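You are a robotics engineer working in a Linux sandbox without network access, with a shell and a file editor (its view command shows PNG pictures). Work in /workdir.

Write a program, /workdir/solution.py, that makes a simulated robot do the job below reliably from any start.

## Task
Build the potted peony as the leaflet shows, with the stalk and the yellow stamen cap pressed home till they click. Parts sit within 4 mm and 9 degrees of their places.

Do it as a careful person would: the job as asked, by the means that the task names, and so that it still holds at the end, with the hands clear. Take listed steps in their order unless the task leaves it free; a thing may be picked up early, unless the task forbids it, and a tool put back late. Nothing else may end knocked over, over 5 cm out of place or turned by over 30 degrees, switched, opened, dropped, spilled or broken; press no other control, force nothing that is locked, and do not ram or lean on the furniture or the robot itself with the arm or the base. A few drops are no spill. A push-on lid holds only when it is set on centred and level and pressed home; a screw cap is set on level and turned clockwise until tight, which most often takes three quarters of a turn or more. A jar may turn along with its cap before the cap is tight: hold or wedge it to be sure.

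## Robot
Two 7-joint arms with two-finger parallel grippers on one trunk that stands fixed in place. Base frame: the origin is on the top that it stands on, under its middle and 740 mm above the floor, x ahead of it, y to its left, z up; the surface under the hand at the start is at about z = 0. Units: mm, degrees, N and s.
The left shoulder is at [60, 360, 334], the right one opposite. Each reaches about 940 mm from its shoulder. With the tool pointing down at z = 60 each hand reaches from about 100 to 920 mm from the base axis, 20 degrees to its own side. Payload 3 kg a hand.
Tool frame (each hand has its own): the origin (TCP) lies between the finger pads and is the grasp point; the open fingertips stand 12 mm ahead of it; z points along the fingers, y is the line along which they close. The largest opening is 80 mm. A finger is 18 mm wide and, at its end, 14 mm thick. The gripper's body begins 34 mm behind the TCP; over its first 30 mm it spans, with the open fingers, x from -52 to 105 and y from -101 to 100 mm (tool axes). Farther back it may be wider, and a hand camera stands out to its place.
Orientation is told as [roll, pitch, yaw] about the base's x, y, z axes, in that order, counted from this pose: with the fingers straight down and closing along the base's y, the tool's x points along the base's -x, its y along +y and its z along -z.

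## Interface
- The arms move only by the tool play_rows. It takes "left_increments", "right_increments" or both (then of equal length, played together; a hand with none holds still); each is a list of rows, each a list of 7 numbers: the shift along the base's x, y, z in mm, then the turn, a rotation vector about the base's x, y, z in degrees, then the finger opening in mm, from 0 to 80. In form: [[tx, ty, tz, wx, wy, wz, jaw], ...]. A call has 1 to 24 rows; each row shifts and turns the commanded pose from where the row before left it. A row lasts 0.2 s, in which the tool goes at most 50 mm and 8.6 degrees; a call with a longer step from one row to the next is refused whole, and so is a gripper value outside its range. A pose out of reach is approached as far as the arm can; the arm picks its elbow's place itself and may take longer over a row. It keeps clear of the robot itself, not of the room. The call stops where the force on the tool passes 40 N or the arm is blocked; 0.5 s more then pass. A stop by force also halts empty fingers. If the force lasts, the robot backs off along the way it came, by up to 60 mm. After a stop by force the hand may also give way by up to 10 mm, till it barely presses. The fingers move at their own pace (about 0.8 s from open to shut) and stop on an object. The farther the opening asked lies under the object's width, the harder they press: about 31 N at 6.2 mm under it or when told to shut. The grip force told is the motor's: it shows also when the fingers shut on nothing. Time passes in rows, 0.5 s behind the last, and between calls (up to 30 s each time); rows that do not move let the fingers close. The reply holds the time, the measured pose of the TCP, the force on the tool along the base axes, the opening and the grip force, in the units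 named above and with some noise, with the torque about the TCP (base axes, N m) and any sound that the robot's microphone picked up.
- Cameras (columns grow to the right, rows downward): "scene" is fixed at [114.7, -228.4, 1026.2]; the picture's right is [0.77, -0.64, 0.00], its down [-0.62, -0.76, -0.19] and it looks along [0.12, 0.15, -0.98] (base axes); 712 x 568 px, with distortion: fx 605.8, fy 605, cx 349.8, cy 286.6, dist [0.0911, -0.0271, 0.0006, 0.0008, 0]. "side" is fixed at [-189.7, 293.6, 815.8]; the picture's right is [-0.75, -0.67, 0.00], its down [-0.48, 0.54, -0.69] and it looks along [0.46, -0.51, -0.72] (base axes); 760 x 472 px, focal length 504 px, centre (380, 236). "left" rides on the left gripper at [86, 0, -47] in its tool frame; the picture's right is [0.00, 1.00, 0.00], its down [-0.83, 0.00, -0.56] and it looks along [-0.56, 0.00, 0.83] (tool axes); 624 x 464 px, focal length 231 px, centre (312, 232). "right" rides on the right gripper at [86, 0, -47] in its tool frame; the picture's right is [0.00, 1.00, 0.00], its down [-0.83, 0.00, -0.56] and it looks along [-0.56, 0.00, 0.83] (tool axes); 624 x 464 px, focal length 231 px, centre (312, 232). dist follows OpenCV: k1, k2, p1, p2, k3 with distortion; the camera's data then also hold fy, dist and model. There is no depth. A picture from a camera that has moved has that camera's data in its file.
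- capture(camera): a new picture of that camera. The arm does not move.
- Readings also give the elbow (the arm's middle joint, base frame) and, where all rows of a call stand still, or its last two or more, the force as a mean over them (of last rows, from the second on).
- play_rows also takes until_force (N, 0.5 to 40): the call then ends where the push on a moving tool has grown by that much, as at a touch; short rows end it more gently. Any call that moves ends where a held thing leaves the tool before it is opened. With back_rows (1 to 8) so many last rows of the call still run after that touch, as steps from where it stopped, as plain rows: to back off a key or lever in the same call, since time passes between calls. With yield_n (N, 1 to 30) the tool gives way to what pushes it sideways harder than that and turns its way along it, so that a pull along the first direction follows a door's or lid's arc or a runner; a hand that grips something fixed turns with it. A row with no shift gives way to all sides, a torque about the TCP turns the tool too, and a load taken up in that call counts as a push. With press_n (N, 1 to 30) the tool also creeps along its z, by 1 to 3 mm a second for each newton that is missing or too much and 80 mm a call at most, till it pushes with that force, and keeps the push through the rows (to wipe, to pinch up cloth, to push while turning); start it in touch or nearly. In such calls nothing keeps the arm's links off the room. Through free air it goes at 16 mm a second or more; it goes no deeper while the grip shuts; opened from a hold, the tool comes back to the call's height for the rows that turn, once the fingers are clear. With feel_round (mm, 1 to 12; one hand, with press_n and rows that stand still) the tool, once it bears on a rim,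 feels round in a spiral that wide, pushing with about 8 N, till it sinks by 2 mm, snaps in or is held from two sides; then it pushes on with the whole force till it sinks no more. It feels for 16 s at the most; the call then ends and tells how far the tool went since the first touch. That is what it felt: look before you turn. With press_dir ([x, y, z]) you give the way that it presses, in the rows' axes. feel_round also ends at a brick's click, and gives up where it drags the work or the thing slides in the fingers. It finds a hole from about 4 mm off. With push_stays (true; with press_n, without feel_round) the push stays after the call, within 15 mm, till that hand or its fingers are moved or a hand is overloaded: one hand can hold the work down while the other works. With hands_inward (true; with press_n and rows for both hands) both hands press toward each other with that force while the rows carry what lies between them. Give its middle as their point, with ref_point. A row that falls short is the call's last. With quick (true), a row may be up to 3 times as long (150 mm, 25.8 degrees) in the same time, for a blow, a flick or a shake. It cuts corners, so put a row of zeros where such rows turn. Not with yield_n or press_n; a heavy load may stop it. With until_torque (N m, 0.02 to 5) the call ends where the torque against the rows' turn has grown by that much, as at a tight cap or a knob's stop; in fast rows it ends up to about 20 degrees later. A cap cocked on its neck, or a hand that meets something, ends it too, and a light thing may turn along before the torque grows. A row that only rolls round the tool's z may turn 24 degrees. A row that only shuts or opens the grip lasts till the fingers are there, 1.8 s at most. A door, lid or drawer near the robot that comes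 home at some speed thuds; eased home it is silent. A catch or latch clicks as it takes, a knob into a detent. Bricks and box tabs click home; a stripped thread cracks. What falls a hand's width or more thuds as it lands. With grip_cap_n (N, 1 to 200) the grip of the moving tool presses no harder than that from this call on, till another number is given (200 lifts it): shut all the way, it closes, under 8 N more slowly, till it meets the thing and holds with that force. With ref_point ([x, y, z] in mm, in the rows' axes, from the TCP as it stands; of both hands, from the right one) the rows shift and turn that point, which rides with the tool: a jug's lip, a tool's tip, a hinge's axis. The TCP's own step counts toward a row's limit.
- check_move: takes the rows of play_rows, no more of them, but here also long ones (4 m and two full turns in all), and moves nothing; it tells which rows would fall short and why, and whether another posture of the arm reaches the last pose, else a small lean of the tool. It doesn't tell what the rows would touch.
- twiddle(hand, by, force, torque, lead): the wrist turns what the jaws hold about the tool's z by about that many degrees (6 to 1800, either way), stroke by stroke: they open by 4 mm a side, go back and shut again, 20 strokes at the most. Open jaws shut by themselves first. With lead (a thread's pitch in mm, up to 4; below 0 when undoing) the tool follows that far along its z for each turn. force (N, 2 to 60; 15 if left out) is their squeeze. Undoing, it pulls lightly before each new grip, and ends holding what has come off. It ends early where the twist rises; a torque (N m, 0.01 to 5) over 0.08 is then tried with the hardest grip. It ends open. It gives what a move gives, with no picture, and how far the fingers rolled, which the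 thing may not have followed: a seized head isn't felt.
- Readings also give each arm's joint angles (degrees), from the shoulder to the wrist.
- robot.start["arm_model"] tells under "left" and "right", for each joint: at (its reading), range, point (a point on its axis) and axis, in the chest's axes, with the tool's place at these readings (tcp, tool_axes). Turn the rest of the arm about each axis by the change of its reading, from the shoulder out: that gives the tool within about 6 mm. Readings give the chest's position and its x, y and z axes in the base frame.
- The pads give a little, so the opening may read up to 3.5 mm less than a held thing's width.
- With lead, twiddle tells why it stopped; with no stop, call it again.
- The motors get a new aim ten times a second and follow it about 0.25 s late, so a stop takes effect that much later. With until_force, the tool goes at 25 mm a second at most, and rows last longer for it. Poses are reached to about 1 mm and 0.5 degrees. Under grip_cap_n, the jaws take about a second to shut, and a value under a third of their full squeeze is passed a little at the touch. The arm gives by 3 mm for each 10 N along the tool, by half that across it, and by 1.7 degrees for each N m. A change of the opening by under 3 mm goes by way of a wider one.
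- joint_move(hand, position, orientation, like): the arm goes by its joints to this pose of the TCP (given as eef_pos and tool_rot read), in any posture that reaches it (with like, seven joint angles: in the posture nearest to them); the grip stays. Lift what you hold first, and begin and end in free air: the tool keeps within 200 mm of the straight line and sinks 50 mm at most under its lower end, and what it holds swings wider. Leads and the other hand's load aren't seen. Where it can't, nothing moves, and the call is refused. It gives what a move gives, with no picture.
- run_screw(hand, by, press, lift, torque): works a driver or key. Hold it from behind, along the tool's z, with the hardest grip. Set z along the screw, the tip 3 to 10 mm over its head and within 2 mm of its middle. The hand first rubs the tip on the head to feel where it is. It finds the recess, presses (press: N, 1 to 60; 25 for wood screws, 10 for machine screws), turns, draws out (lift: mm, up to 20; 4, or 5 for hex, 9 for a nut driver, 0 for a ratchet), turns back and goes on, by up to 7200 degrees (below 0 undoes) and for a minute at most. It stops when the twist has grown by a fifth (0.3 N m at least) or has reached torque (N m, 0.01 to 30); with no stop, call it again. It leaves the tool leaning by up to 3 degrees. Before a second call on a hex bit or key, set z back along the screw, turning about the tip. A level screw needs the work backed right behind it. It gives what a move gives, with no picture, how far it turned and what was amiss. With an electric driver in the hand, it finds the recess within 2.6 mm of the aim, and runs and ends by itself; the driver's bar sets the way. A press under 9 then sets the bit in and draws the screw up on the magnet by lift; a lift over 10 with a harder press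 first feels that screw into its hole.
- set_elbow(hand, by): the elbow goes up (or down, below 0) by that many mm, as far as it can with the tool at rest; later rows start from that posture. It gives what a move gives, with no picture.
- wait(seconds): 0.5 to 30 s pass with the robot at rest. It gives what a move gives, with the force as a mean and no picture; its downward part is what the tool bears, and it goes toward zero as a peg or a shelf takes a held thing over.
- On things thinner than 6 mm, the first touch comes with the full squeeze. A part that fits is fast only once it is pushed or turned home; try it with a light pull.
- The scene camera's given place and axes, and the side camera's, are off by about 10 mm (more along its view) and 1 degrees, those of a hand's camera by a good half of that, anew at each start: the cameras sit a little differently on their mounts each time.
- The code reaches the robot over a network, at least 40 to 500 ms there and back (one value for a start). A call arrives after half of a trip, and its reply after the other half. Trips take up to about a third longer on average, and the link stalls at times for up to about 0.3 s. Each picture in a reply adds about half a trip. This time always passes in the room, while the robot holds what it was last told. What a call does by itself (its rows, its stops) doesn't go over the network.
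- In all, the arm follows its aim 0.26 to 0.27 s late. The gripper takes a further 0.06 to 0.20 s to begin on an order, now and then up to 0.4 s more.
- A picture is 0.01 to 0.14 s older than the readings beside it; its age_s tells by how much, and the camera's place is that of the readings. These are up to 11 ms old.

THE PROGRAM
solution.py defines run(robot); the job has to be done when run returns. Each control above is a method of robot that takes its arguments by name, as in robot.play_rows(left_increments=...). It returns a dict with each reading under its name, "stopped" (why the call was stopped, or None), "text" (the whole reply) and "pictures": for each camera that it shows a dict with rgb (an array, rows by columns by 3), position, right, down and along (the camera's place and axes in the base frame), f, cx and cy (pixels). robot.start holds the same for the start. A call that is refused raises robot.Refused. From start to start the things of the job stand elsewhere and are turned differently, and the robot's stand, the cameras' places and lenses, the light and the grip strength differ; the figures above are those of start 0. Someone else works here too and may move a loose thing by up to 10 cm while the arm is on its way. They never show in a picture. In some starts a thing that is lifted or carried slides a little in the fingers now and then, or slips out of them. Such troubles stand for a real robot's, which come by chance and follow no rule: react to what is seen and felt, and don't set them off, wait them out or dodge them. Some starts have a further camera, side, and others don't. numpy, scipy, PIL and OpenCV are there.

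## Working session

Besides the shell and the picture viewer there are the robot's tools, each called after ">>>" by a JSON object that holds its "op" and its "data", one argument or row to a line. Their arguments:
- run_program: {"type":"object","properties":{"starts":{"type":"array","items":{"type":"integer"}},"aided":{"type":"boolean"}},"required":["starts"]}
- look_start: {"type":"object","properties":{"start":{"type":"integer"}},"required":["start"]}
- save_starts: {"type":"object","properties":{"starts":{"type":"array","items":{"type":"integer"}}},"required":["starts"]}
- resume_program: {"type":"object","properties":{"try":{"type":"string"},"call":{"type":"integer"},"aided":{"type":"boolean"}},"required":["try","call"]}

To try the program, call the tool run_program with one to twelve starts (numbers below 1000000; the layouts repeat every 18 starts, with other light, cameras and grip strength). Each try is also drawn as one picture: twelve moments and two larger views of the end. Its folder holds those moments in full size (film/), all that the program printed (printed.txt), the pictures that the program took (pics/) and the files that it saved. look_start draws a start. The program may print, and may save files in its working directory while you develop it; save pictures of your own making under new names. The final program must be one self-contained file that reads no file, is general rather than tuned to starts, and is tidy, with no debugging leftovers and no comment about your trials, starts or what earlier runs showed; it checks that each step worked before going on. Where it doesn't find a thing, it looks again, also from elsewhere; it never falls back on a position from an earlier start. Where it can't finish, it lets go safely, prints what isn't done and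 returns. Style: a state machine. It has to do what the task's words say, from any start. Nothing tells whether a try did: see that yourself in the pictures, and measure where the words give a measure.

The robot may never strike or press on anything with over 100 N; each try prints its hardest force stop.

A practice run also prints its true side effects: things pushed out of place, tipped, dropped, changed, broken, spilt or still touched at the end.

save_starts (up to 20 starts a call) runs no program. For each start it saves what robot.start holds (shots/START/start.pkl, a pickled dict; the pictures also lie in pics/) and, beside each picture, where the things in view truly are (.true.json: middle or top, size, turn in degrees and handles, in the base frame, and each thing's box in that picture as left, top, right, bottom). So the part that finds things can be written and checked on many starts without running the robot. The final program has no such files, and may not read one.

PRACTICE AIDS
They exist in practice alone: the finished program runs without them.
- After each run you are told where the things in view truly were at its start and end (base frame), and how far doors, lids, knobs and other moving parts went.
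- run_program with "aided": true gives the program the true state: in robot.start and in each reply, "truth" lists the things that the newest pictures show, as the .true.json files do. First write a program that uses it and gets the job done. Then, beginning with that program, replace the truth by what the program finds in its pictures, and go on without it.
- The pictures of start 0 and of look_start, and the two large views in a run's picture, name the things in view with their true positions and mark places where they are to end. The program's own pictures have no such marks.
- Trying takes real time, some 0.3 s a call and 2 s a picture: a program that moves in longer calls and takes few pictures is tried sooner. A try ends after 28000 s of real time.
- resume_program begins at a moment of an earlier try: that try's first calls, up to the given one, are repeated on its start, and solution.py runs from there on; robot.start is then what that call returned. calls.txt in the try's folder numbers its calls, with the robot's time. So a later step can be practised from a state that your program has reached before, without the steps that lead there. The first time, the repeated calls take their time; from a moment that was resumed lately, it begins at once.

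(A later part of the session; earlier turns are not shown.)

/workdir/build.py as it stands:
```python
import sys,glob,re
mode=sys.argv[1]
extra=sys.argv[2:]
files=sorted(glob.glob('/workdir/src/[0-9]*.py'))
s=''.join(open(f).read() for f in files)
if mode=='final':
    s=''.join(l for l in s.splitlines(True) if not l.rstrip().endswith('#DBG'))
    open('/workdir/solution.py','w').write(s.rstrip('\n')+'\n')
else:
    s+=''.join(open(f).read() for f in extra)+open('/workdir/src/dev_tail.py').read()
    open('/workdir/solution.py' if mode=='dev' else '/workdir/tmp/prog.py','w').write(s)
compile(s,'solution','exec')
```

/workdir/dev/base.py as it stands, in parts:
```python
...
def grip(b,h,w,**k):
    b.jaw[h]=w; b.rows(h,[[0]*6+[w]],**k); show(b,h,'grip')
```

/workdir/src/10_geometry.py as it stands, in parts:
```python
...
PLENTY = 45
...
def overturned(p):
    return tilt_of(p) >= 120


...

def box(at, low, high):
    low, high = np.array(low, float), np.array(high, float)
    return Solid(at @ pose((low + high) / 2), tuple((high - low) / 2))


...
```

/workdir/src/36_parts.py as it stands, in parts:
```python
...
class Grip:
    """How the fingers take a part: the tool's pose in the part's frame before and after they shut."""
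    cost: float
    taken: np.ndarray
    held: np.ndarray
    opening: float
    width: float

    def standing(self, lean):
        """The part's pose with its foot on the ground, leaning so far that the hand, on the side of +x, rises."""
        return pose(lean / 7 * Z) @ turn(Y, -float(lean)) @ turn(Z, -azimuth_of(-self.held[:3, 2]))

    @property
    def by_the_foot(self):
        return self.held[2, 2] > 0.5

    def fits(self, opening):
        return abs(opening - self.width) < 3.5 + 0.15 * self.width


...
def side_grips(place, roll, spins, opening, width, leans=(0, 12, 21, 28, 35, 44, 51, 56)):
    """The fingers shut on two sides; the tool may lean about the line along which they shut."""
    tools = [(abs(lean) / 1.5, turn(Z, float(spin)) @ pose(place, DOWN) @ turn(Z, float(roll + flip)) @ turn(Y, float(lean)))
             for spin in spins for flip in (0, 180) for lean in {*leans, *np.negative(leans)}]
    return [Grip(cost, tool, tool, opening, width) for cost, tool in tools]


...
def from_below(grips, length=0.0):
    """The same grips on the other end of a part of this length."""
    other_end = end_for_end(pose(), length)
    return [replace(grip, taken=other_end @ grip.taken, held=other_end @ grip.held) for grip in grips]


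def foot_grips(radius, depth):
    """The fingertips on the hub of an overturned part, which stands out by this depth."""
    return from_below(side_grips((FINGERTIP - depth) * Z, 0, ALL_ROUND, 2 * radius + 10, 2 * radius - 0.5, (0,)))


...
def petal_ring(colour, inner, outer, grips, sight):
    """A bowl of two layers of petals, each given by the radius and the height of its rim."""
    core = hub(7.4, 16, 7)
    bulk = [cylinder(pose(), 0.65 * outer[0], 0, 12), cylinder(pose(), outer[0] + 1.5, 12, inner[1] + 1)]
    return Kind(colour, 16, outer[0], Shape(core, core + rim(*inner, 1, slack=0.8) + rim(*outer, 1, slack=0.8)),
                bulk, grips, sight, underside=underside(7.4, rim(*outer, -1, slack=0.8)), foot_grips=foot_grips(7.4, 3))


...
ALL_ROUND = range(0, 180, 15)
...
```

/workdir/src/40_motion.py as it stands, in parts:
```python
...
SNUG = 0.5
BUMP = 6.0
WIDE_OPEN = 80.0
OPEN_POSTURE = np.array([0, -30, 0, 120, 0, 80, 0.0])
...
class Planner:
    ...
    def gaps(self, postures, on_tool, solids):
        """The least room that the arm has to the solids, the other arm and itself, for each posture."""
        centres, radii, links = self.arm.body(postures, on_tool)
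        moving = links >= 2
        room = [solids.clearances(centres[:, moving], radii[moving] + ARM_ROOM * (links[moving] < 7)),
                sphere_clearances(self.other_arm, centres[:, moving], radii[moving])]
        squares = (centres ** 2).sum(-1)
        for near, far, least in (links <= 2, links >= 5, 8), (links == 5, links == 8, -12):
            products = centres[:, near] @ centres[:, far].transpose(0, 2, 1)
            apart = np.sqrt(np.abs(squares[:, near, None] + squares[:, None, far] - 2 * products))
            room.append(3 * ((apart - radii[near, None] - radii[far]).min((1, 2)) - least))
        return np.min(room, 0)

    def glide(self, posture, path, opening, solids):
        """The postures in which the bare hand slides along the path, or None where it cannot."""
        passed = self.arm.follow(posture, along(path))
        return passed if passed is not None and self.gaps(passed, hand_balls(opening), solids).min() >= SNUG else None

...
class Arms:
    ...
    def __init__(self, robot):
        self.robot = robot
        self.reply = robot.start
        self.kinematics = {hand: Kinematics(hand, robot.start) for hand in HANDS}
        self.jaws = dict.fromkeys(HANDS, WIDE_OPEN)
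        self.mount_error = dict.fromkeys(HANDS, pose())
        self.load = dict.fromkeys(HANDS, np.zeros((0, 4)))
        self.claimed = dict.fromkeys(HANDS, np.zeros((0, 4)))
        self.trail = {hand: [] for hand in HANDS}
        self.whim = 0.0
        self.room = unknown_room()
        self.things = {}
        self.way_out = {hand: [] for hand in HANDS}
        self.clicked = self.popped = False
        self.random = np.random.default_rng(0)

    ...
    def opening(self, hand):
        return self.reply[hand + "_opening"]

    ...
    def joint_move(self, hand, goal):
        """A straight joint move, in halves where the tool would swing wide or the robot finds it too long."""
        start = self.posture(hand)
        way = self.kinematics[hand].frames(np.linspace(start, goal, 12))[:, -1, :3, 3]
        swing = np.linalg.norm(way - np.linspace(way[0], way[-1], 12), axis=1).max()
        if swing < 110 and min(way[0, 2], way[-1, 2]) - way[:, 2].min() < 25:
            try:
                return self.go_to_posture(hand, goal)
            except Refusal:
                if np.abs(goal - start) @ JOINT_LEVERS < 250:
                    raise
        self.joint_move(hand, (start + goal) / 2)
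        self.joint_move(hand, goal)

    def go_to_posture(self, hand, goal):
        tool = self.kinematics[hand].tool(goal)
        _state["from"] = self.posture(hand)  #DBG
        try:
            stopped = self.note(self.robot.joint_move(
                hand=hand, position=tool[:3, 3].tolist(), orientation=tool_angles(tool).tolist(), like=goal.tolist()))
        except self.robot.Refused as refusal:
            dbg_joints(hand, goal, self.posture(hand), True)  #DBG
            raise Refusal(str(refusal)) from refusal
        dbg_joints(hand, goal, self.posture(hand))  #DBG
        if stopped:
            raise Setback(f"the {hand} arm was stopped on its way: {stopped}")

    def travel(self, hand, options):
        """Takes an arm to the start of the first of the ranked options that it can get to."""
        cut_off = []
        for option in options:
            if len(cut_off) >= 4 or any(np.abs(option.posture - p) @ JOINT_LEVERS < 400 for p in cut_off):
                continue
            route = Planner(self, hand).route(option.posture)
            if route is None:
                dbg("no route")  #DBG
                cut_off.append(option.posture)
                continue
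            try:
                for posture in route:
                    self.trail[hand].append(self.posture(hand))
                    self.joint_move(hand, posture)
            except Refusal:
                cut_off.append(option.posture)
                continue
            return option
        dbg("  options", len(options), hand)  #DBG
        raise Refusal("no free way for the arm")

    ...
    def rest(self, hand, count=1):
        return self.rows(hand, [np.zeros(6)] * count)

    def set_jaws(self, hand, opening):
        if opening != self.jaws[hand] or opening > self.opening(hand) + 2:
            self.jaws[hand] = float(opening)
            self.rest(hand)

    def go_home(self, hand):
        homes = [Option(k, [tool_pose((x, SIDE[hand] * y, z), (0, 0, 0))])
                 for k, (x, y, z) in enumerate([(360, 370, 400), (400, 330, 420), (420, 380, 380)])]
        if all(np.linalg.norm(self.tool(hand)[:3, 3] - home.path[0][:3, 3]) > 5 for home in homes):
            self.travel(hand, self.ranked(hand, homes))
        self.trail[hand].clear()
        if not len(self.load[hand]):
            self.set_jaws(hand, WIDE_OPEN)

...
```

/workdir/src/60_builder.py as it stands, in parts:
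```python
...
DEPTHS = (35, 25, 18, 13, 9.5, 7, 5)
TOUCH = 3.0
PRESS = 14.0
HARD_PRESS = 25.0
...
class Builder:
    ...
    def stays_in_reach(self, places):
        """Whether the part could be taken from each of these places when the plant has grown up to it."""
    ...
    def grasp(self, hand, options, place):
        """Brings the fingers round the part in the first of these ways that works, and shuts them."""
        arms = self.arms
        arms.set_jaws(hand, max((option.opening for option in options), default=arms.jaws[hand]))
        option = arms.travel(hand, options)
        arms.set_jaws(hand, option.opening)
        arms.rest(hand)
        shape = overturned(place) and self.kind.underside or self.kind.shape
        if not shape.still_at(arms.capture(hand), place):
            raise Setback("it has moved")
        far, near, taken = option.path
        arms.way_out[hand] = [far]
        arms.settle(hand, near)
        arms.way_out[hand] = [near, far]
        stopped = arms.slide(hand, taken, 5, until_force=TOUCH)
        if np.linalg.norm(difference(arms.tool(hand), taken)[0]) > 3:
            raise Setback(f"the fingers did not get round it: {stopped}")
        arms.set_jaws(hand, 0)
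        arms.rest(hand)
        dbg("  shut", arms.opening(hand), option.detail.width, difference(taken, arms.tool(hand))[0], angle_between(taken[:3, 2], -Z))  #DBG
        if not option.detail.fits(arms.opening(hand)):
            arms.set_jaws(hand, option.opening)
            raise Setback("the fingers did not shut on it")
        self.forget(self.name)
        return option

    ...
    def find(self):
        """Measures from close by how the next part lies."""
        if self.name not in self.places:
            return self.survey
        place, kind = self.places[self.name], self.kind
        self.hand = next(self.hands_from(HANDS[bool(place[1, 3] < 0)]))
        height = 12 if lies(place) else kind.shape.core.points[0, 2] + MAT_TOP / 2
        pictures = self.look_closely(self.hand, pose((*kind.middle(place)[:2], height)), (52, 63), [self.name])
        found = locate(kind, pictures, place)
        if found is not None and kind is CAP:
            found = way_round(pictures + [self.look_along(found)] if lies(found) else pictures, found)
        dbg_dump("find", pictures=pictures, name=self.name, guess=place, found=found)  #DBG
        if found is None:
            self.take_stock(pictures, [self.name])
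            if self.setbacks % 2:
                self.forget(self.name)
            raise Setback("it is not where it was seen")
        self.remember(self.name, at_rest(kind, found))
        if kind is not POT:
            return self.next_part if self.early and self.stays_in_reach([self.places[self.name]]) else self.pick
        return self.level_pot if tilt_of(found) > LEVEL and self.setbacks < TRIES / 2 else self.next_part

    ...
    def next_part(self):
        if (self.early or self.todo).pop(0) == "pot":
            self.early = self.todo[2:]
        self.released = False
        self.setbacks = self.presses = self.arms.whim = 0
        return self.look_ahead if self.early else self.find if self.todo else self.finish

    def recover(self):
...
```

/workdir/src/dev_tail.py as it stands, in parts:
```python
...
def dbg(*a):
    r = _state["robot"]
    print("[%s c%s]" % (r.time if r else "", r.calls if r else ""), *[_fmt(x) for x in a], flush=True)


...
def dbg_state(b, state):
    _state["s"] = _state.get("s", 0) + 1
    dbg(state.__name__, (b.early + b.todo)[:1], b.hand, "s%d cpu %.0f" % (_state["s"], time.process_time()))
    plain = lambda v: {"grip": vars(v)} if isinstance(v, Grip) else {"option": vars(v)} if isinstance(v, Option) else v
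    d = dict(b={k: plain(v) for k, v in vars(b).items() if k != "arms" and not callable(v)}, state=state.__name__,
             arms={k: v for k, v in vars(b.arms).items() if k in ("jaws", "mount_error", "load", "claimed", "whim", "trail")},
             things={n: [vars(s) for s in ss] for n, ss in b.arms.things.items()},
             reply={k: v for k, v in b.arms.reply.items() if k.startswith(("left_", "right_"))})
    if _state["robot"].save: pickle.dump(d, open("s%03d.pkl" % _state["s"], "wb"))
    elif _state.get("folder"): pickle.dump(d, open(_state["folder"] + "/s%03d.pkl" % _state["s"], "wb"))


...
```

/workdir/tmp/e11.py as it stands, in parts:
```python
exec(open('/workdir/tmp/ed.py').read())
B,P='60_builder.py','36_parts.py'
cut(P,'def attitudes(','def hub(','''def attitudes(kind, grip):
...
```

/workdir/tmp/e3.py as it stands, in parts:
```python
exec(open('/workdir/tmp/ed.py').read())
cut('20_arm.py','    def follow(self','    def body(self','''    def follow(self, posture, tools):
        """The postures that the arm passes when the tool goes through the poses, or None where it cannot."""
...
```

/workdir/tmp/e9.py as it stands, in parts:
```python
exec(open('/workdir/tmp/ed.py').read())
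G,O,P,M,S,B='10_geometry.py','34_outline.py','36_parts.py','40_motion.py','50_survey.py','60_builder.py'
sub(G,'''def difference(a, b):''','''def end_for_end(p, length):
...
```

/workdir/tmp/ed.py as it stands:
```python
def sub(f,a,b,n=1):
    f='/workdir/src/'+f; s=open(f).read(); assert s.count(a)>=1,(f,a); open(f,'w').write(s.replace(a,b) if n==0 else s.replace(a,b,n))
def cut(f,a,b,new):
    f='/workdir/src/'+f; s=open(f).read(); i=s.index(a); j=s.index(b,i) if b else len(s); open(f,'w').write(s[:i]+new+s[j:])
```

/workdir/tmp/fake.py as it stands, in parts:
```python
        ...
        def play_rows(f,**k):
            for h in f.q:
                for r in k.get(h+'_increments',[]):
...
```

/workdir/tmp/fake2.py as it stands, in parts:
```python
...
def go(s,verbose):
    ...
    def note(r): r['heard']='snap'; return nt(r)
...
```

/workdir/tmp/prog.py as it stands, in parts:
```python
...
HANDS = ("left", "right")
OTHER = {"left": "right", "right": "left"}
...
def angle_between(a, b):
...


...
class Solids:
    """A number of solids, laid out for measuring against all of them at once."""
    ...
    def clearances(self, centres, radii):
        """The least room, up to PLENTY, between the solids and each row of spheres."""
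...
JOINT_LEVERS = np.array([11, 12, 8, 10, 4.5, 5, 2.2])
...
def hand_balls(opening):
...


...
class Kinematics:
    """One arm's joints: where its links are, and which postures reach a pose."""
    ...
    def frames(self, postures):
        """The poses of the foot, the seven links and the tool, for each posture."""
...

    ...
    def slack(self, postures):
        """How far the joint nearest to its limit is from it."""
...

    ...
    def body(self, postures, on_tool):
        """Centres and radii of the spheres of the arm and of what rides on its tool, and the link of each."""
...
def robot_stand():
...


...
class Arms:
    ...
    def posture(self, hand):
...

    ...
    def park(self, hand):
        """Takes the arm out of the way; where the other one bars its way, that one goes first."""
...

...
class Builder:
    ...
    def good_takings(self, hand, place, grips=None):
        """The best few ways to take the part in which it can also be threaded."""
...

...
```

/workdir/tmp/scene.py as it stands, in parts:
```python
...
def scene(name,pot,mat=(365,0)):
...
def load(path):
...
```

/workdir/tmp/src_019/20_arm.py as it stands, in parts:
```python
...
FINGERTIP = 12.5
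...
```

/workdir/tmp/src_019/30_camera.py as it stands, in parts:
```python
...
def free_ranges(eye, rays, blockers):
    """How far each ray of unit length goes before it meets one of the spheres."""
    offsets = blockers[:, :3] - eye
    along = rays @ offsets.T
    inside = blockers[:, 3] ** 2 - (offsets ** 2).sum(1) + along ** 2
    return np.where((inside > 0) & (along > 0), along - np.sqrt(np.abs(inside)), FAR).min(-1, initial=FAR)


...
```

View /workdir/tmp/a.png

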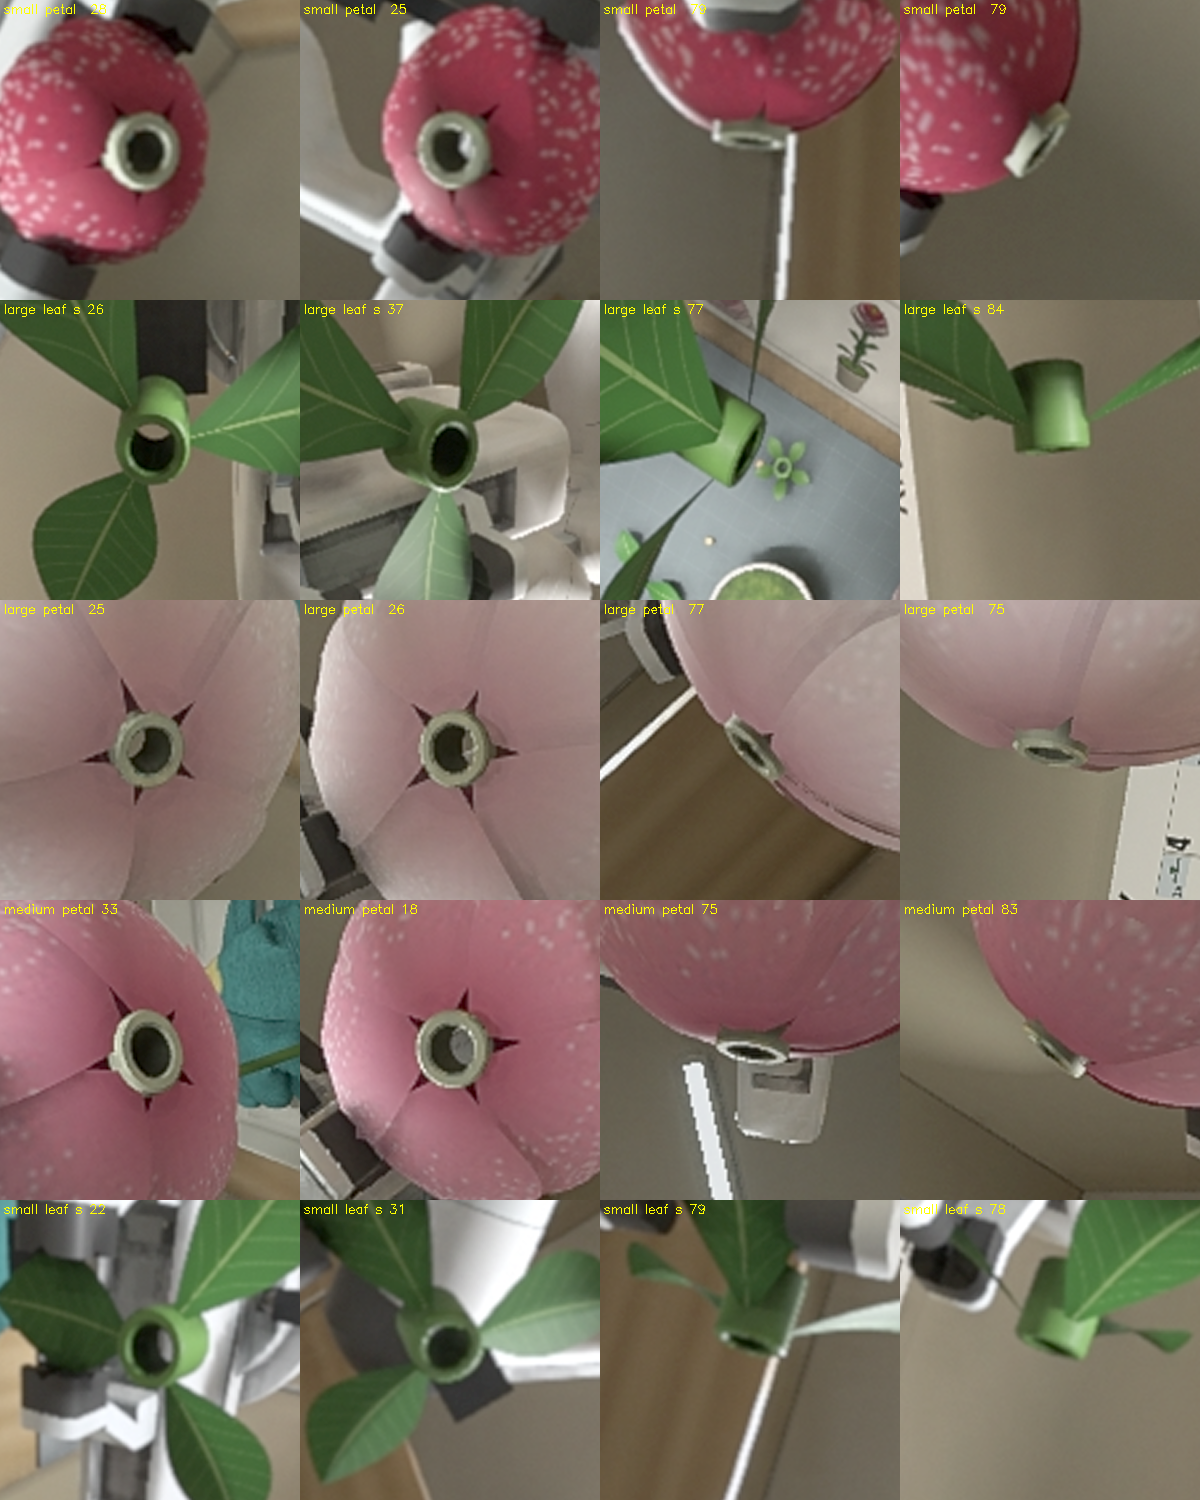

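```bash
cd /workdir; cat > tmp/t56.py <<'E'
exec(open('/workdir/tmp/lib.py').read())
st=pickle.load(open('/workdir/shots/3/start.pkl','rb')); K={h:Kinematics(h,st) for h in HANDS}
def moves(pattern):
    for f in sorted(glob.glob('/workdir/runs/'+pattern+'/moves.txt')):
        last={}
        for l in open(f):
            w=l.split(); h=w[0]; v=np.array(w[2:],float).reshape(3,7)
            yield f.split('/')[-2],h,int(w[1]),v[0],v[1],v[2],last.get(OTHER[h]); last[h]=v[2]
def feats(h,a,b,o):
    qs=np.linspace(a,b,12); c,r,l=K[h].body(qs,hand_balls(80)); out={}
    D=np.linalg.norm(c[:,:,None]-c[:,None],axis=-1)-r[:,None]-r
    for i,j in [(0,5),(0,6),(0,7),(0,8),(1,5),(1,6),(1,7),(1,8),(2,5),(2,6),(2,7),(2,8),(3,8),(5,8)]:
        out[i,j]=D[:,l==i][:,:,l==j].min()
    if o is not None:
        c2,r2,_=K[OTHER[h]].body(o,hand_balls(80)); out['o']=(np.linalg.norm(c[:,:,None]-c2[0],axis=-1)-r[:,None]-r2).min()
    else: out['o']=999
    way=K[h].frames(qs)[:,-1,:3,3]
    out['swing']=np.linalg.norm(way-np.linspace(way[0],way[-1],12),axis=1).max(); out['sink']=min(way[0,2],way[-1,2])-way[:,2].min()
    out['stand']=Solids(robot_stand()).clearances(c[:,l>=2],r[l>=2]).min(); out['slack']=K[h].slack(b)
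    return out
if __name__=='__main__':
  R=[];A=[]
  for run,h,ref,a,b,g,o in moves(sys.argv[1]):
    f=feats(h,a,b if ref else g,o); (R if ref else A).append((run,h,a,b,f))
  print(len(R),len(A))
  keys=[k for k in R[0][4] if isinstance(k,tuple)]
  for k in keys:
    acc=np.array([x[4][k] for x in A]); print(k,'acc min',np.sort(acc)[:5].round(),'n<20',(acc<20).sum(),' refused (nearest pair):',np.sort([x[4][k] for x in R if min(keys[:-1],key=lambda q:x[4][q])==k and x[4][k]<40]).round().astype(int))
  for run,h,a,b,f in R:
    m=min(f[k] for k in keys[:-1])
    if m>26: print(run[4:],h,a.round(),b.round(),'self %.0f wrist %.0f other %.0f swing %.0f sink %.0f slack %.0f len %.0f'%(m,f[5,8],f['o'],f['swing'],f['sink'],f['slack'],np.abs(a-b)@JOINT_LEVERS))
E
python3 tmp/t56.py '020_*' | cut -c1-230
```

```text
70 2225
(0, 5) acc min [61. 61. 72. 76. 76.] n<20 0  refused (nearest pair): []
(0, 6) acc min [72. 72. 84. 97. 97.] n<20 0  refused (nearest pair): []
(0, 7) acc min [85. 85. 88. 88. 95.] n<20 0  refused (nearest pair): []
(0, 8) acc min [30. 30. 33. 33. 35.] n<20 0  refused (nearest pair): []
(1, 5) acc min [-0. -0.  1.  1.  2.] n<20 186  refused (nearest pair): [4]
(1, 6) acc min [6. 6. 7. 7. 8.] n<20 15  refused (nearest pair): []
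(1, 7) acc min [ 8.  8. 14. 14. 14.] n<20 11  refused (nearest pair): []
(1, 8) acc min [4. 4. 5. 5. 5.] n<20 95  refused (nearest pair): [ 3  5  7  9 11 12 18]
(2, 5) acc min [-6. -6.  2.  2.  2.] n<20 401  refused (nearest pair): [3 5 5 5 5 6 6 6 7 7 7 9 9]
(2, 6) acc min [4. 4. 7. 7. 7.] n<20 31  refused (nearest pair): []
(2, 7) acc min [ 9.  9. 15. 16. 16.] n<20 7  refused (nearest pair): []
(2, 8) acc min [5. 5. 5. 5. 5.] n<20 99  refused (nearest pair): [ 4  4  5  5  6  7  9  9 10 11 11 13 14 15 16]
(3, 8) acc min [55. 55. 57. 57. 59.] n<20 0  refused (nearest pair): []
(5, 8) acc min [-38. -38. -38. -38. -37.] n<20 181  refused (nearest pair): []
start13 left [ 15.  -7.  52. 136.  12. 128. -46.] [ 18.   0.  13. 146. -25. 166. -24.] self 65 wrist -4 other 152 swing 22 sink 0 slack 13 len 940
start13 left [ -4. -24. -17. 140.  19. 168. -29.] [-15. -16.   4. 148.  51. 167. -48.] self 77 wrist -15 other 438 swing 4 sink 0 slack 12 len 663
start13 left [   6.  -29.   20.  156.  -80.    8. -122.] [   3.  -19.   54.  152. -110.   96.  -50.] self 81 wrist 20 other 249 swing 78 sink 18 slack 22 len 1203
start13 right [ -1. -29.  -8. 153.  29. 114. -15.] [ -3.  -9. -15. 156.  59. 150. -30.] self 68 wrist 24 other 438 swing 28 sink 0 slack 18 len 683
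start13 right [  6.  -7. -33. 148. -42. 170. -26.] [ 10.  13. -16. 158. -85. 174.  -0.] self 71 wrist -37 other 439 swing 18 sink 0 slack 5 len 783
start13 right [  6.  -7. -33. 148. -42. 170. -26.] [  8.   3. -25. 153. -64. 172. -13.] self 72 wrist -24 other 439 swing 4 sink 0 slack 7 len 392
start13 right [ 56. -34.  -2. 144.  -2. 132.  89.] [ 52.  -8. -16. 154.  55. 153.  21.] self 69 wrist -0 other 255 swing 46 sink 6 slack 20 len 1106
start13 right [ 52. -21.  -7. 149.  26. 143.  54.] [ 52.  -8. -16. 154.  55. 153.  21.] self 72 wrist -0 other 256 swing 12 sink 0 slack 20 len 543
start13 right [  13.  -32.  -17.  140.    5.  167. -122.] [ 22.  10.   2. 147. -10. 169.  -5.] self 61 wrist -29 other 380 swing 12 sink 0 slack 10 len 1152
start13 right [ 16. -11.  -6. 144.  -2. 168. -64.] [ 22.  10.   2. 147. -10. 169.  -5.] self 63 wrist -29 other 380 swing 3 sink 0 slack 10 len 575
start14 left [-90. -21. -14. 160. -95.  93. -72.] [ -87.   12.   43.  158. -118.  138.   10.] self 76 wrist 20 other 473 swing 70 sink 0 slack 16 len 1424
start14 left [-90. -21. -14. 160. -95.  93. -72.] [ -88.   -4.   14.  159. -106.  115.  -31.] self 76 wrist 20 other 473 swing 19 sink 0 slack 15 len 713
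start14 right [  4. -19. -16. 145.  18. 122.   8.] [  1.   2. -31. 148.  38. 165.  11.] self 69 wrist -27 other 437 swing 28 sink 0 slack 14 len 741
start14 right [  1.  -9. -22. 147.  28. 143.   9.] [  1.   2. -31. 148.  38. 165.  11.] self 70 wrist -27 other 445 swing 7 sink 0 slack 14 len 366
start2 left [-49.  13.  15. 143.  77. 107. -44.] [ -19.   26.   35.  146.  118.  128. -155.] self 119 wrist 20 other 105 swing 32 sink 0 slack 28 len 1223
start2 left [  32.  -57.   22.  160.  -95.   54. -170.] [  64.  -93.   12.  168. -154.   51. -174.] self 66 wrist 51 other 156 swing 37 sink 0 slack 6 len 1232
start2 left [  32.  -57.   22.  160.  -95.   54. -170.] [  48.  -75.   17.  164. -125.   52. -172.] self 66 wrist 52 other 156 swing 10 sink 0 slack 10 len 616
start2 left [  51.  -74.   16.  164. -125.   55. -174.] [  64.  -93.   12.  168. -154.   51. -174.] self 67 wrist 51 other 245 swing 9 sink 0 slack 6 len 578
start3 left [ 13. -17. -52. 144.  27. 159.  52.] [ 40.  13. -12. 140.   2. 172.  54.] self 78 wrist -20 other 304 swing 13 sink 0 slack 7 len 1203
start3 left [ 26.  -2. -32. 142.  15. 165.  53.] [ 40.  13. -12. 140.   2. 172.  54.] self 78 wrist -20 other 304 swing 5 sink 0 slack 7 len 602
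start3 left [ 36. -17.  -4. 144.  34. 159.  -7.] [ 10.   8.   6. 156.  81. 169. -76.] self 76 wrist -32 other 264 swing 27 sink 0 slack 10 len 1200
start3 left [ 36. -17.  -4. 144.  34. 159.  -7.] [ 23.  -5.   1. 150.  57. 164. -42.] self 76 wrist -10 other 264 swing 7 sink 0 slack 15 len 599
start3 left [ 29.  -5.  -4. 150.  57. 163. -41.] [ 10.   8.   6. 156.  81. 169. -76.] self 83 wrist -32 other 327 swing 8 sink 0 slack 10 len 709
start4 right [ 22. -24.  21. 156. -35. 122. -81.] [  32.    1.   20.  156.  -84.  141. -191.] self 82 wrist 22 other 320 swing 31 sink 0 slack 18 len 973
start4 right [  28.  -11.   19.  156.  -59.  132. -136.] [  32.    1.   20.  156.  -84.  141. -191.] self 82 wrist 41 other 320 swing 8 sink 0 slack 18 len 473
start4 right [-44. -33.  54. 138.   8. 168.  -4.] [-41. -10.  60. 144. -49. 157. -18.] self 63 wrist -29 other 337 swing 19 sink 0 slack 22 len 754
start5 left [-26.  16.  40. 116.  77. 101. -87.] [ -12.    8.    8.  168.  101.  152. -121.] self 68 wrist 23 other 97 swing 33 sink 18 slack 6 len 1445
start5 left [-26.  16.  40. 116.  77. 101. -87.] [ -19.   12.   24.  142.   89.  127. -104.] self 127 wrist 23 other 97 swing 12 sink 0 slack 32 len 723
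start5 left [ -19.   12.   24.  142.   89.  127. -104.] [ -12.    8.    8.  168.  101.  152. -121.] self 68 wrist 31 other 158 swing 4 sink 0 slack 6 len 719
start5 left [  -0.  -12.    5.  150.   63.  140. -113.] [  37.   24.  -15.  149.  127.  151. -179.] self 100 wrist 37 other 104 swing 42 sink 0 slack 25 len 1515
start5 left [  -0.  -12.    5.  150.   63.  140. -113.] [  18.    6.   -5.  150.   95.  146. -146.] self 100 wrist 37 other 108 swing 11 sink 0 slack 24 len 757
start8 left [ 43.  12.  29. 145. 162. -29.  52.] [ 32.   0.  12. 147. 131.  25.  47.] self 118 wrist 45 other 188 swing 34 sink 4 slack 27 len 844
start8 right [  34.  -34.  -18.  146.  112.  -17. -129.] [ -67.   10.   46.  154.  154.  -28. -192.] self 75 wrist 40 other 438 swing 85 sink 0 slack 5 len 2620
start8 right [ -68.   16.   43.  152.  148.  -21. -161.] [ -60.  -13.   45.  156.  158.  -27. -126.] self 77 wrist 44 other 452 swing 7 sink 0 slack 6 len 644
```

```bash
cd /workdir; cat > tmp/t57.py <<'E'
exec(open('/workdir/tmp/scene.py').read())
def sg(b,h,q):
    c,r,l=b.arms.kinematics[h].body(q,hand_balls(60)); D=np.linalg.norm(c[:,:,None]-c[:,None],axis=-1)-r[:,None]-r
    return {(i,j):round(D[:,l==i][:,:,l==j].min()) for i in (0,1,2) for j in (5,6,7,8) if D[:,l==i][:,:,l==j].min()<60}
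import pickle
for s in (60,63):
    d=pickle.load(open(f'/workdir/runs/018_start33/s{s:03d}.pkl','rb'))
    b=load(f'/workdir/runs/018_start33/s{s:03d}.pkl'); b.arms.park('right')
    for o in b.good_takings('left',b.places[b.name]): print(o.posture.round(),round(o.cost),sg(b,'left',o.posture),round(angle_between(o.path[0][:3,2],-Z)))
b=load(f'/workdir/runs/018_start33/s061.pkl'); print(b.arms.posture('left').round(),sg(b,'left',b.arms.posture('left')))
b=load(f'/workdir/runs/018_start33/s064.pkl'); print(b.arms.posture('left').round(),sg(b,'left',b.arms.posture('left')))
b=load(f'/workdir/runs/018_start33/s067.pkl'); print(b.arms.posture('left').round(),sg(b,'left',b.arms.posture('left')))
print(b.arms.kinematics['left'].low,b.arms.kinematics['left'].high)
E
python3 build.py lib; OMP_NUM_THREADS=1 python3 tmp/t57.py | cut -c1-200
cat > tmp/t58.py <<'E'
exec(open('/workdir/tmp/t56.py').read().replace("__main__","x"))
rows=[]
for run,h,ref,a,b,g,o in moves('020_*'):
    f=feats(h,a,b,o); m=min(v for k,v in f.items() if isinstance(k,tuple) and k!=(5,8))
    if m>26: rows.append((ref,np.abs(a-b)@JOINT_LEVERS,abs(b[1]),a[1]*b[1]<0,K[h].slack(b),b[3],np.abs(b-g).max() if not ref else 0))
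r=np.array(rows,float)
for lo,hi in (0,250),(250,500),(500,800),(800,1500),(1500,9999):
    print(lo,[(q,int(r[k,0].sum()),int(k.sum())) for q,k in [(q,(r[:,1]>=lo)&(r[:,1]<hi)&(r[:,2]>=q[0])&(r[:,2]<q[1])) for q in ((0,15),(15,30),(30,200))]])
print(np.percentile(r[r[:,0]==0,6],[50,90,99,100]))
E
python3 tmp/t58.py
```

```text
state pick ['small leaf spray'] left setbacks 0
[ 10.   6.  29. 162. 156. -12. -42.] 49 {(0, 7): 56, (0, 8): 33, (1, 7): 35, (1, 8): 32} 2
[  73.    8.  -52.  162. -156.  -12.   74.] 49 {(0, 7): 56, (0, 8): 33, (1, 6): 36, (1, 7): 35, (1, 8): 32} 2
[ -40.   10.   39.  164. -151.  -11.   46.] 50 {(0, 7): 47, (0, 8): 25, (1, 7): 25, (1, 8): 23, (2, 6): 20, (2, 7): 54} 11
state pick ['small leaf spray'] left setbacks 1
[ -43.   10.   42.  164. -151.  -10.   46.] 47 {(0, 7): 46, (0, 8): 25, (1, 7): 25, (1, 8): 23, (2, 6): 16, (2, 7): 52} 11
[  74.    7.  -53.  162. -156.  -12.   74.] 48 {(0, 7): 56, (0, 8): 33, (1, 6): 33, (1, 7): 34, (1, 8): 32} 3
[  72.    7.  -50.  162. -159.  -12. -103.] 52 {(0, 7): 56, (0, 8): 33, (1, 6): 37, (1, 7): 34, (1, 8): 32} 3
state recover ['small leaf spray'] left setbacks 0
[  25.    8.  -16.  165. -134.  -12.   45.] {(0, 7): 57, (0, 8): 38, (1, 5): 59, (1, 7): 39, (1, 8): 37}
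state recover ['small leaf spray'] left setbacks 1
[  63.    7.  -40.  161. -164.  -12.  -85.] {(0, 8): 39, (1, 6): 47, (1, 7): 42, (1, 8): 38}
state recover ['small leaf spray'] left setbacks 2
[ -35.    9.   32.  166. -143.  -10. -119.] {(0, 7): 59, (0, 8): 42, (1, 7): 38, (1, 8): 36, (2, 6): 24, (2, 7): 50}
[-164.  -99. -164.    6. -164.  -33. -209.] [164.  99. 164. 174. 164. 179. 119.]
0 [((0, 15), 0, 122), ((15, 30), 0, 245), ((30, 200), 0, 100)]
250 [((0, 15), 3, 48), ((15, 30), 0, 57), ((30, 200), 0, 20)]
500 [((0, 15), 14, 76), ((15, 30), 1, 137), ((30, 200), 2, 60)]
800 [((0, 15), 9, 108), ((15, 30), 2, 117), ((30, 200), 1, 60)]
1500 [((0, 15), 1, 10), ((15, 30), 1, 17), ((30, 200), 0, 13)]
[ 1.5   4.4   9.65 21.9 ]
```

```bash
cd /workdir; cat > tmp/e12.py <<'E'
exec(open('/workdir/tmp/ed.py').read())
B,P,M,C,A='60_builder.py','36_parts.py','40_motion.py','30_camera.py','20_arm.py'
sub(C,'''    offsets = blockers[:, :3] - eye
    along = rays @ offsets.T
    inside = blockers[:, 3] ** 2 - (offsets ** 2).sum(1) + along ** 2
''','''    offsets = blockers[:, :3] - eye
    along = np.float32(rays) @ np.float32(offsets.T)
    inside = np.float32(blockers[:, 3] ** 2 - (offsets ** 2).sum(1)) + along ** 2
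''')
sub(P,'''    width: float

    def standing''','''    width: float
    shallow: bool = False

    def standing''')
sub(P,'''    return from_below(side_grips((FINGERTIP - depth) * Z, 0, ALL_ROUND, 2 * radius + 10, 2 * radius - 0.5, (0,)))
''','''    grips = side_grips((FINGERTIP - depth) * Z, 0, ALL_ROUND, 2 * radius + 8, 2 * radius, (0,))
    return [replace(grip, shallow=True) for grip in from_below(grips)]
''')
sub(P,"foot_grips=foot_grips(7.4, 3))","foot_grips=foot_grips(7.4, 1.5))")
sub(M,'''    def go_home(self, hand):''','''    def shut(self, hand, grip):
        """Shuts the fingers; for a shallow grip gently, and with their tips pressed down as far as they go."""
        limits = dict(grip_cap_n=GENTLE_GRIP, press_n=TOUCH) if grip.shallow else dict(grip_cap_n=FULL_GRIP)
        rows = [[0.0] * 6 + [jaws] for jaws in [self.jaws[hand]] * 5 * grip.shallow + [0.0, 0.0]]
        self.jaws[hand] = 0.0
        self.note(self.robot.play_rows(**{hand + "_increments": rows}, **limits))
        self.rest(hand)

    def go_home(self, hand):''')
sub(M,'''BUMP = 6.0
''','''SELF_ROOM = 18
TOUCH = 3.0
BUMP = 6.0
GENTLE_GRIP = 8.0
FULL_GRIP = 200.0
''')
sub(B,"TOUCH = 3.0\n","")
sub(B,'''        arms.set_jaws(hand, 0)
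        arms.rest(hand)
        dbg("  shut"''','''        arms.shut(hand, option.detail)
        dbg("  shut"''')
cut(M,'        squares = (centres ** 2).sum(-1)','    def glide','''        for near, far, least in ((links <= 2, links >= 6, self.arms.self_room[self.hand]), (links <= 2, links == 5, 10),
                                 (links == 5, links == 8, -12)):
            room.append(3 * (least_gaps(centres, radii, near, far) - least))
        return np.min(room, 0)

''')
sub('10_geometry.py','''def box(at, low, high):''','''def least_gaps(centres, radii, some, others):
    """The least room between two choices of the spheres in each row."""
    a, b = centres[:, some], centres[:, others]
    squares = (a ** 2).sum(-1)[..., None] + (b ** 2).sum(-1)[:, None] - 2 * a @ b.transpose(0, 2, 1)
    return (np.sqrt(np.abs(squares)) - radii[some, None] - radii[others]).min((1, 2))


def box(at, low, high):''')
sub(M,'''                if np.abs(goal - start) @ JOINT_LEVERS < 250:
                    raise
''','''                if np.abs(goal - start) @ JOINT_LEVERS < 250:
                    self.beware_of(hand, goal)
                    raise
''')
sub(M,'''    def go_to_posture(self, hand, goal):''','''    def beware_of(self, hand, posture):
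        """Where the robot refuses a tightly folded posture, asks for more room between hand and shoulder than it has."""
        centres, radii, links = self.kinematics[hand].body(posture, hand_balls(self.opening(hand)))
        room = least_gaps(centres, radii, links <= 2, links >= 6)[0]
        dbg("  beware", hand, room)  #DBG
        if room < PLENTY:
            self.self_room[hand] = max(self.self_room[hand], room + 6)

    def go_to_posture(self, hand, goal):''')
sub(M,'''        self.whim = 0.0
''','''        self.self_room = dict.fromkeys(HANDS, SELF_ROOM)
        self.whim = 0.0
''')
sub(B,'''        self.setbacks = self.presses = self.arms.whim = 0
''','''        self.setbacks = self.presses = self.arms.whim = 0
        self.arms.self_room = dict.fromkeys(HANDS, SELF_ROOM)
''')
sub(B,'''            return self.next_part if self.early and self.stays_in_reach([self.places[self.name]]) else self.pick''',
'''            can_wait = self.early and (overturned(found) or self.stays_in_reach([self.places[self.name]]))
            return self.next_part if can_wait else self.pick''')
sub('dev_tail.py','"whim", "trail")','"whim", "trail", "self_room")')
sub(M,'''        dbg("  options", len(options), hand)  #DBG
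''','''        if options: dbg("  options", len(options), hand)  #DBG
''')
E
python3 tmp/e12.py; python3 build.py lib; export OMP_NUM_THREADS=1; (timeout 570 python3 tmp/fake2.py q 0 1 4 15 2>&1 | tail -30 > tmp/o1.txt &  timeout 570 python3 tmp/fake2.py q 16 14 12 13 2>&1 | tail -30 > tmp/o2.txt; wait); cat tmp/o1.txt tmp/o2.txt | cut -c1-220
```

```text
== start 0 pot [ 264. -161.]
   moved early lower sleeve [ 365. -173.] -> [395. -75.] 
fake: rows fell short [ 36. -44.  10. 171.   8.  53.  91.]
   moved  stamen cap [169. 138.] -> [230. 150.] lies
   moved  stamen cap [230. 150.] -> [245. 150.] 
    The peony is built. ['finish'] s126
   calls 633 cpu 178 noroute 3 depths [29, 35, 13, 35, 13, 35, 35, 25, 18, 7] lean [12, 0, 0, 0, 0, 24, 0, 31, 26, 12, 0, 24, 0]
== start 1 pot [254.  36.]
   moved early lower sleeve [218. -42.] -> [ 345. -200.] 
   moved early small petal ring [96. 10.] -> [270. 200.] 
   moved early stamen cap [338.  51.] -> [420.  50.] 
fake: rows fell short [  83.    8.  -33.  165. -131.   -5.   10.]
    The peony is built. ['finish'] s124
   calls 668 cpu 156 noroute 3 depths [29, 35, 13, 35, 13, 35, 35, 25, 18, 7] lean [12, 42, 12, 0, 0, 0, 12, 0, 5, 31, 26, 0, 12]
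== start 4 pot [314.  43.]
   low vis upper sleeve in_hand [0.56, 0.28]
    The peony is built. ['finish'] s113
   calls 581 cpu 125 noroute 2 depths [29, 35, 13, 35, 13, 35, 35, 25, 18, 7] lean [0, 0, 21, 0, 0, 0, 31, 26, 0, 12]
== start 15 pot [297. -67.]
   moved early stamen cap [211. -41.] -> [479.  -5.] lies
   moved  stamen cap [479.  -5.] -> [295. 175.] 
    The peony is built. ['finish'] s121
   calls 588 cpu 85 noroute 0 depths [29, 35, 13, 35, 13, 35, 35, 25, 18, 7] lean [24, 0, 0, 0, 3, 0, 0, 31, 26, 12, 24, 0]
== start 16 pot [377.  -3.]
    The peony is built. ['finish'] s113
   calls 573 cpu 77 noroute 0 depths [29, 35, 13, 35, 13, 35, 35, 25, 18, 7] lean [0, 0, 12, 0, 12, 12, 31, 26, 0, 0]
== start 14 pot [294.  33.]
   moved  stamen cap [295. -64.] -> [ 370. -150.] 
    The peony is built. ['finish'] s118
   calls 575 cpu 79 noroute 0 depths [29, 35, 13, 35, 13, 35, 35, 25, 18, 7] lean [0, 0, 0, 0, 0, 0, 31, 26, 0, 28, 0]
== start 12 pot [265. -97.]
   moved early small petal ring [ 216. -233.] -> [ 246. -541.] 
    The peony is built. ['finish'] s116
   calls 575 cpu 92 noroute 0 depths [29, 35, 13, 35, 13, 35, 35, 25, 18, 7] lean [9, 0, 0, 0, 0, 0, 0, 31, 26, 0, 0]
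== start 13 pot [ 433. -122.]
    The peony is built. ['finish'] s112
   calls 566 cpu 126 noroute 3 depths [29, 35, 13, 35, 13, 35, 35, 25, 18, 7] lean [0, 0, 21, 0, 12, 0, 31, 26, 0, 0]
```

```bash
cd /workdir && ls src && wc -l src/*.py && cat build.py && ls runs | tail -8 && free -m
```

```text
10_geometry.py
20_arm.py
30_camera.py
34_outline.py
36_parts.py
40_motion.py
50_survey.py
60_builder.py
dev_collect.py
dev_probe.py
dev_tail.py
   186 src/10_geometry.py
   137 src/20_arm.py
   131 src/30_camera.py
   181 src/34_outline.py
   212 src/36_parts.py
   442 src/40_motion.py
   200 src/50_survey.py
   682 src/60_builder.py
    53 src/dev_collect.py
   114 src/dev_probe.py
   129 src/dev_tail.py
  2467 total
import sys,glob,re
mode=sys.argv[1]
extra=sys.argv[2:]
files=sorted(glob.glob('/workdir/src/[0-9]*.py'))
s=''.join(open(f).read() for f in files)
if mode=='final':
    s=''.join(l for l in s.splitlines(True) if not l.rstrip().endswith('#DBG'))
    open('/workdir/solution.py','w').write(s.rstrip('\n')+'\n')
else:
    s+=''.join(open(f).read() for f in extra)+open('/workdir/src/dev_tail.py').read()
    open('/workdir/solution.py' if mode=='dev' else '/workdir/tmp/prog.py','w').write(s)
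compile(s,'solution','exec')
019_start22
020_start13
020_start14
020_start2
020_start3
020_start4
020_start5
020_start8
               total        used        free      shared  buff/cache   available
Mem:            3987         357        3466          13         391        3629
Swap:              0           0           0
```

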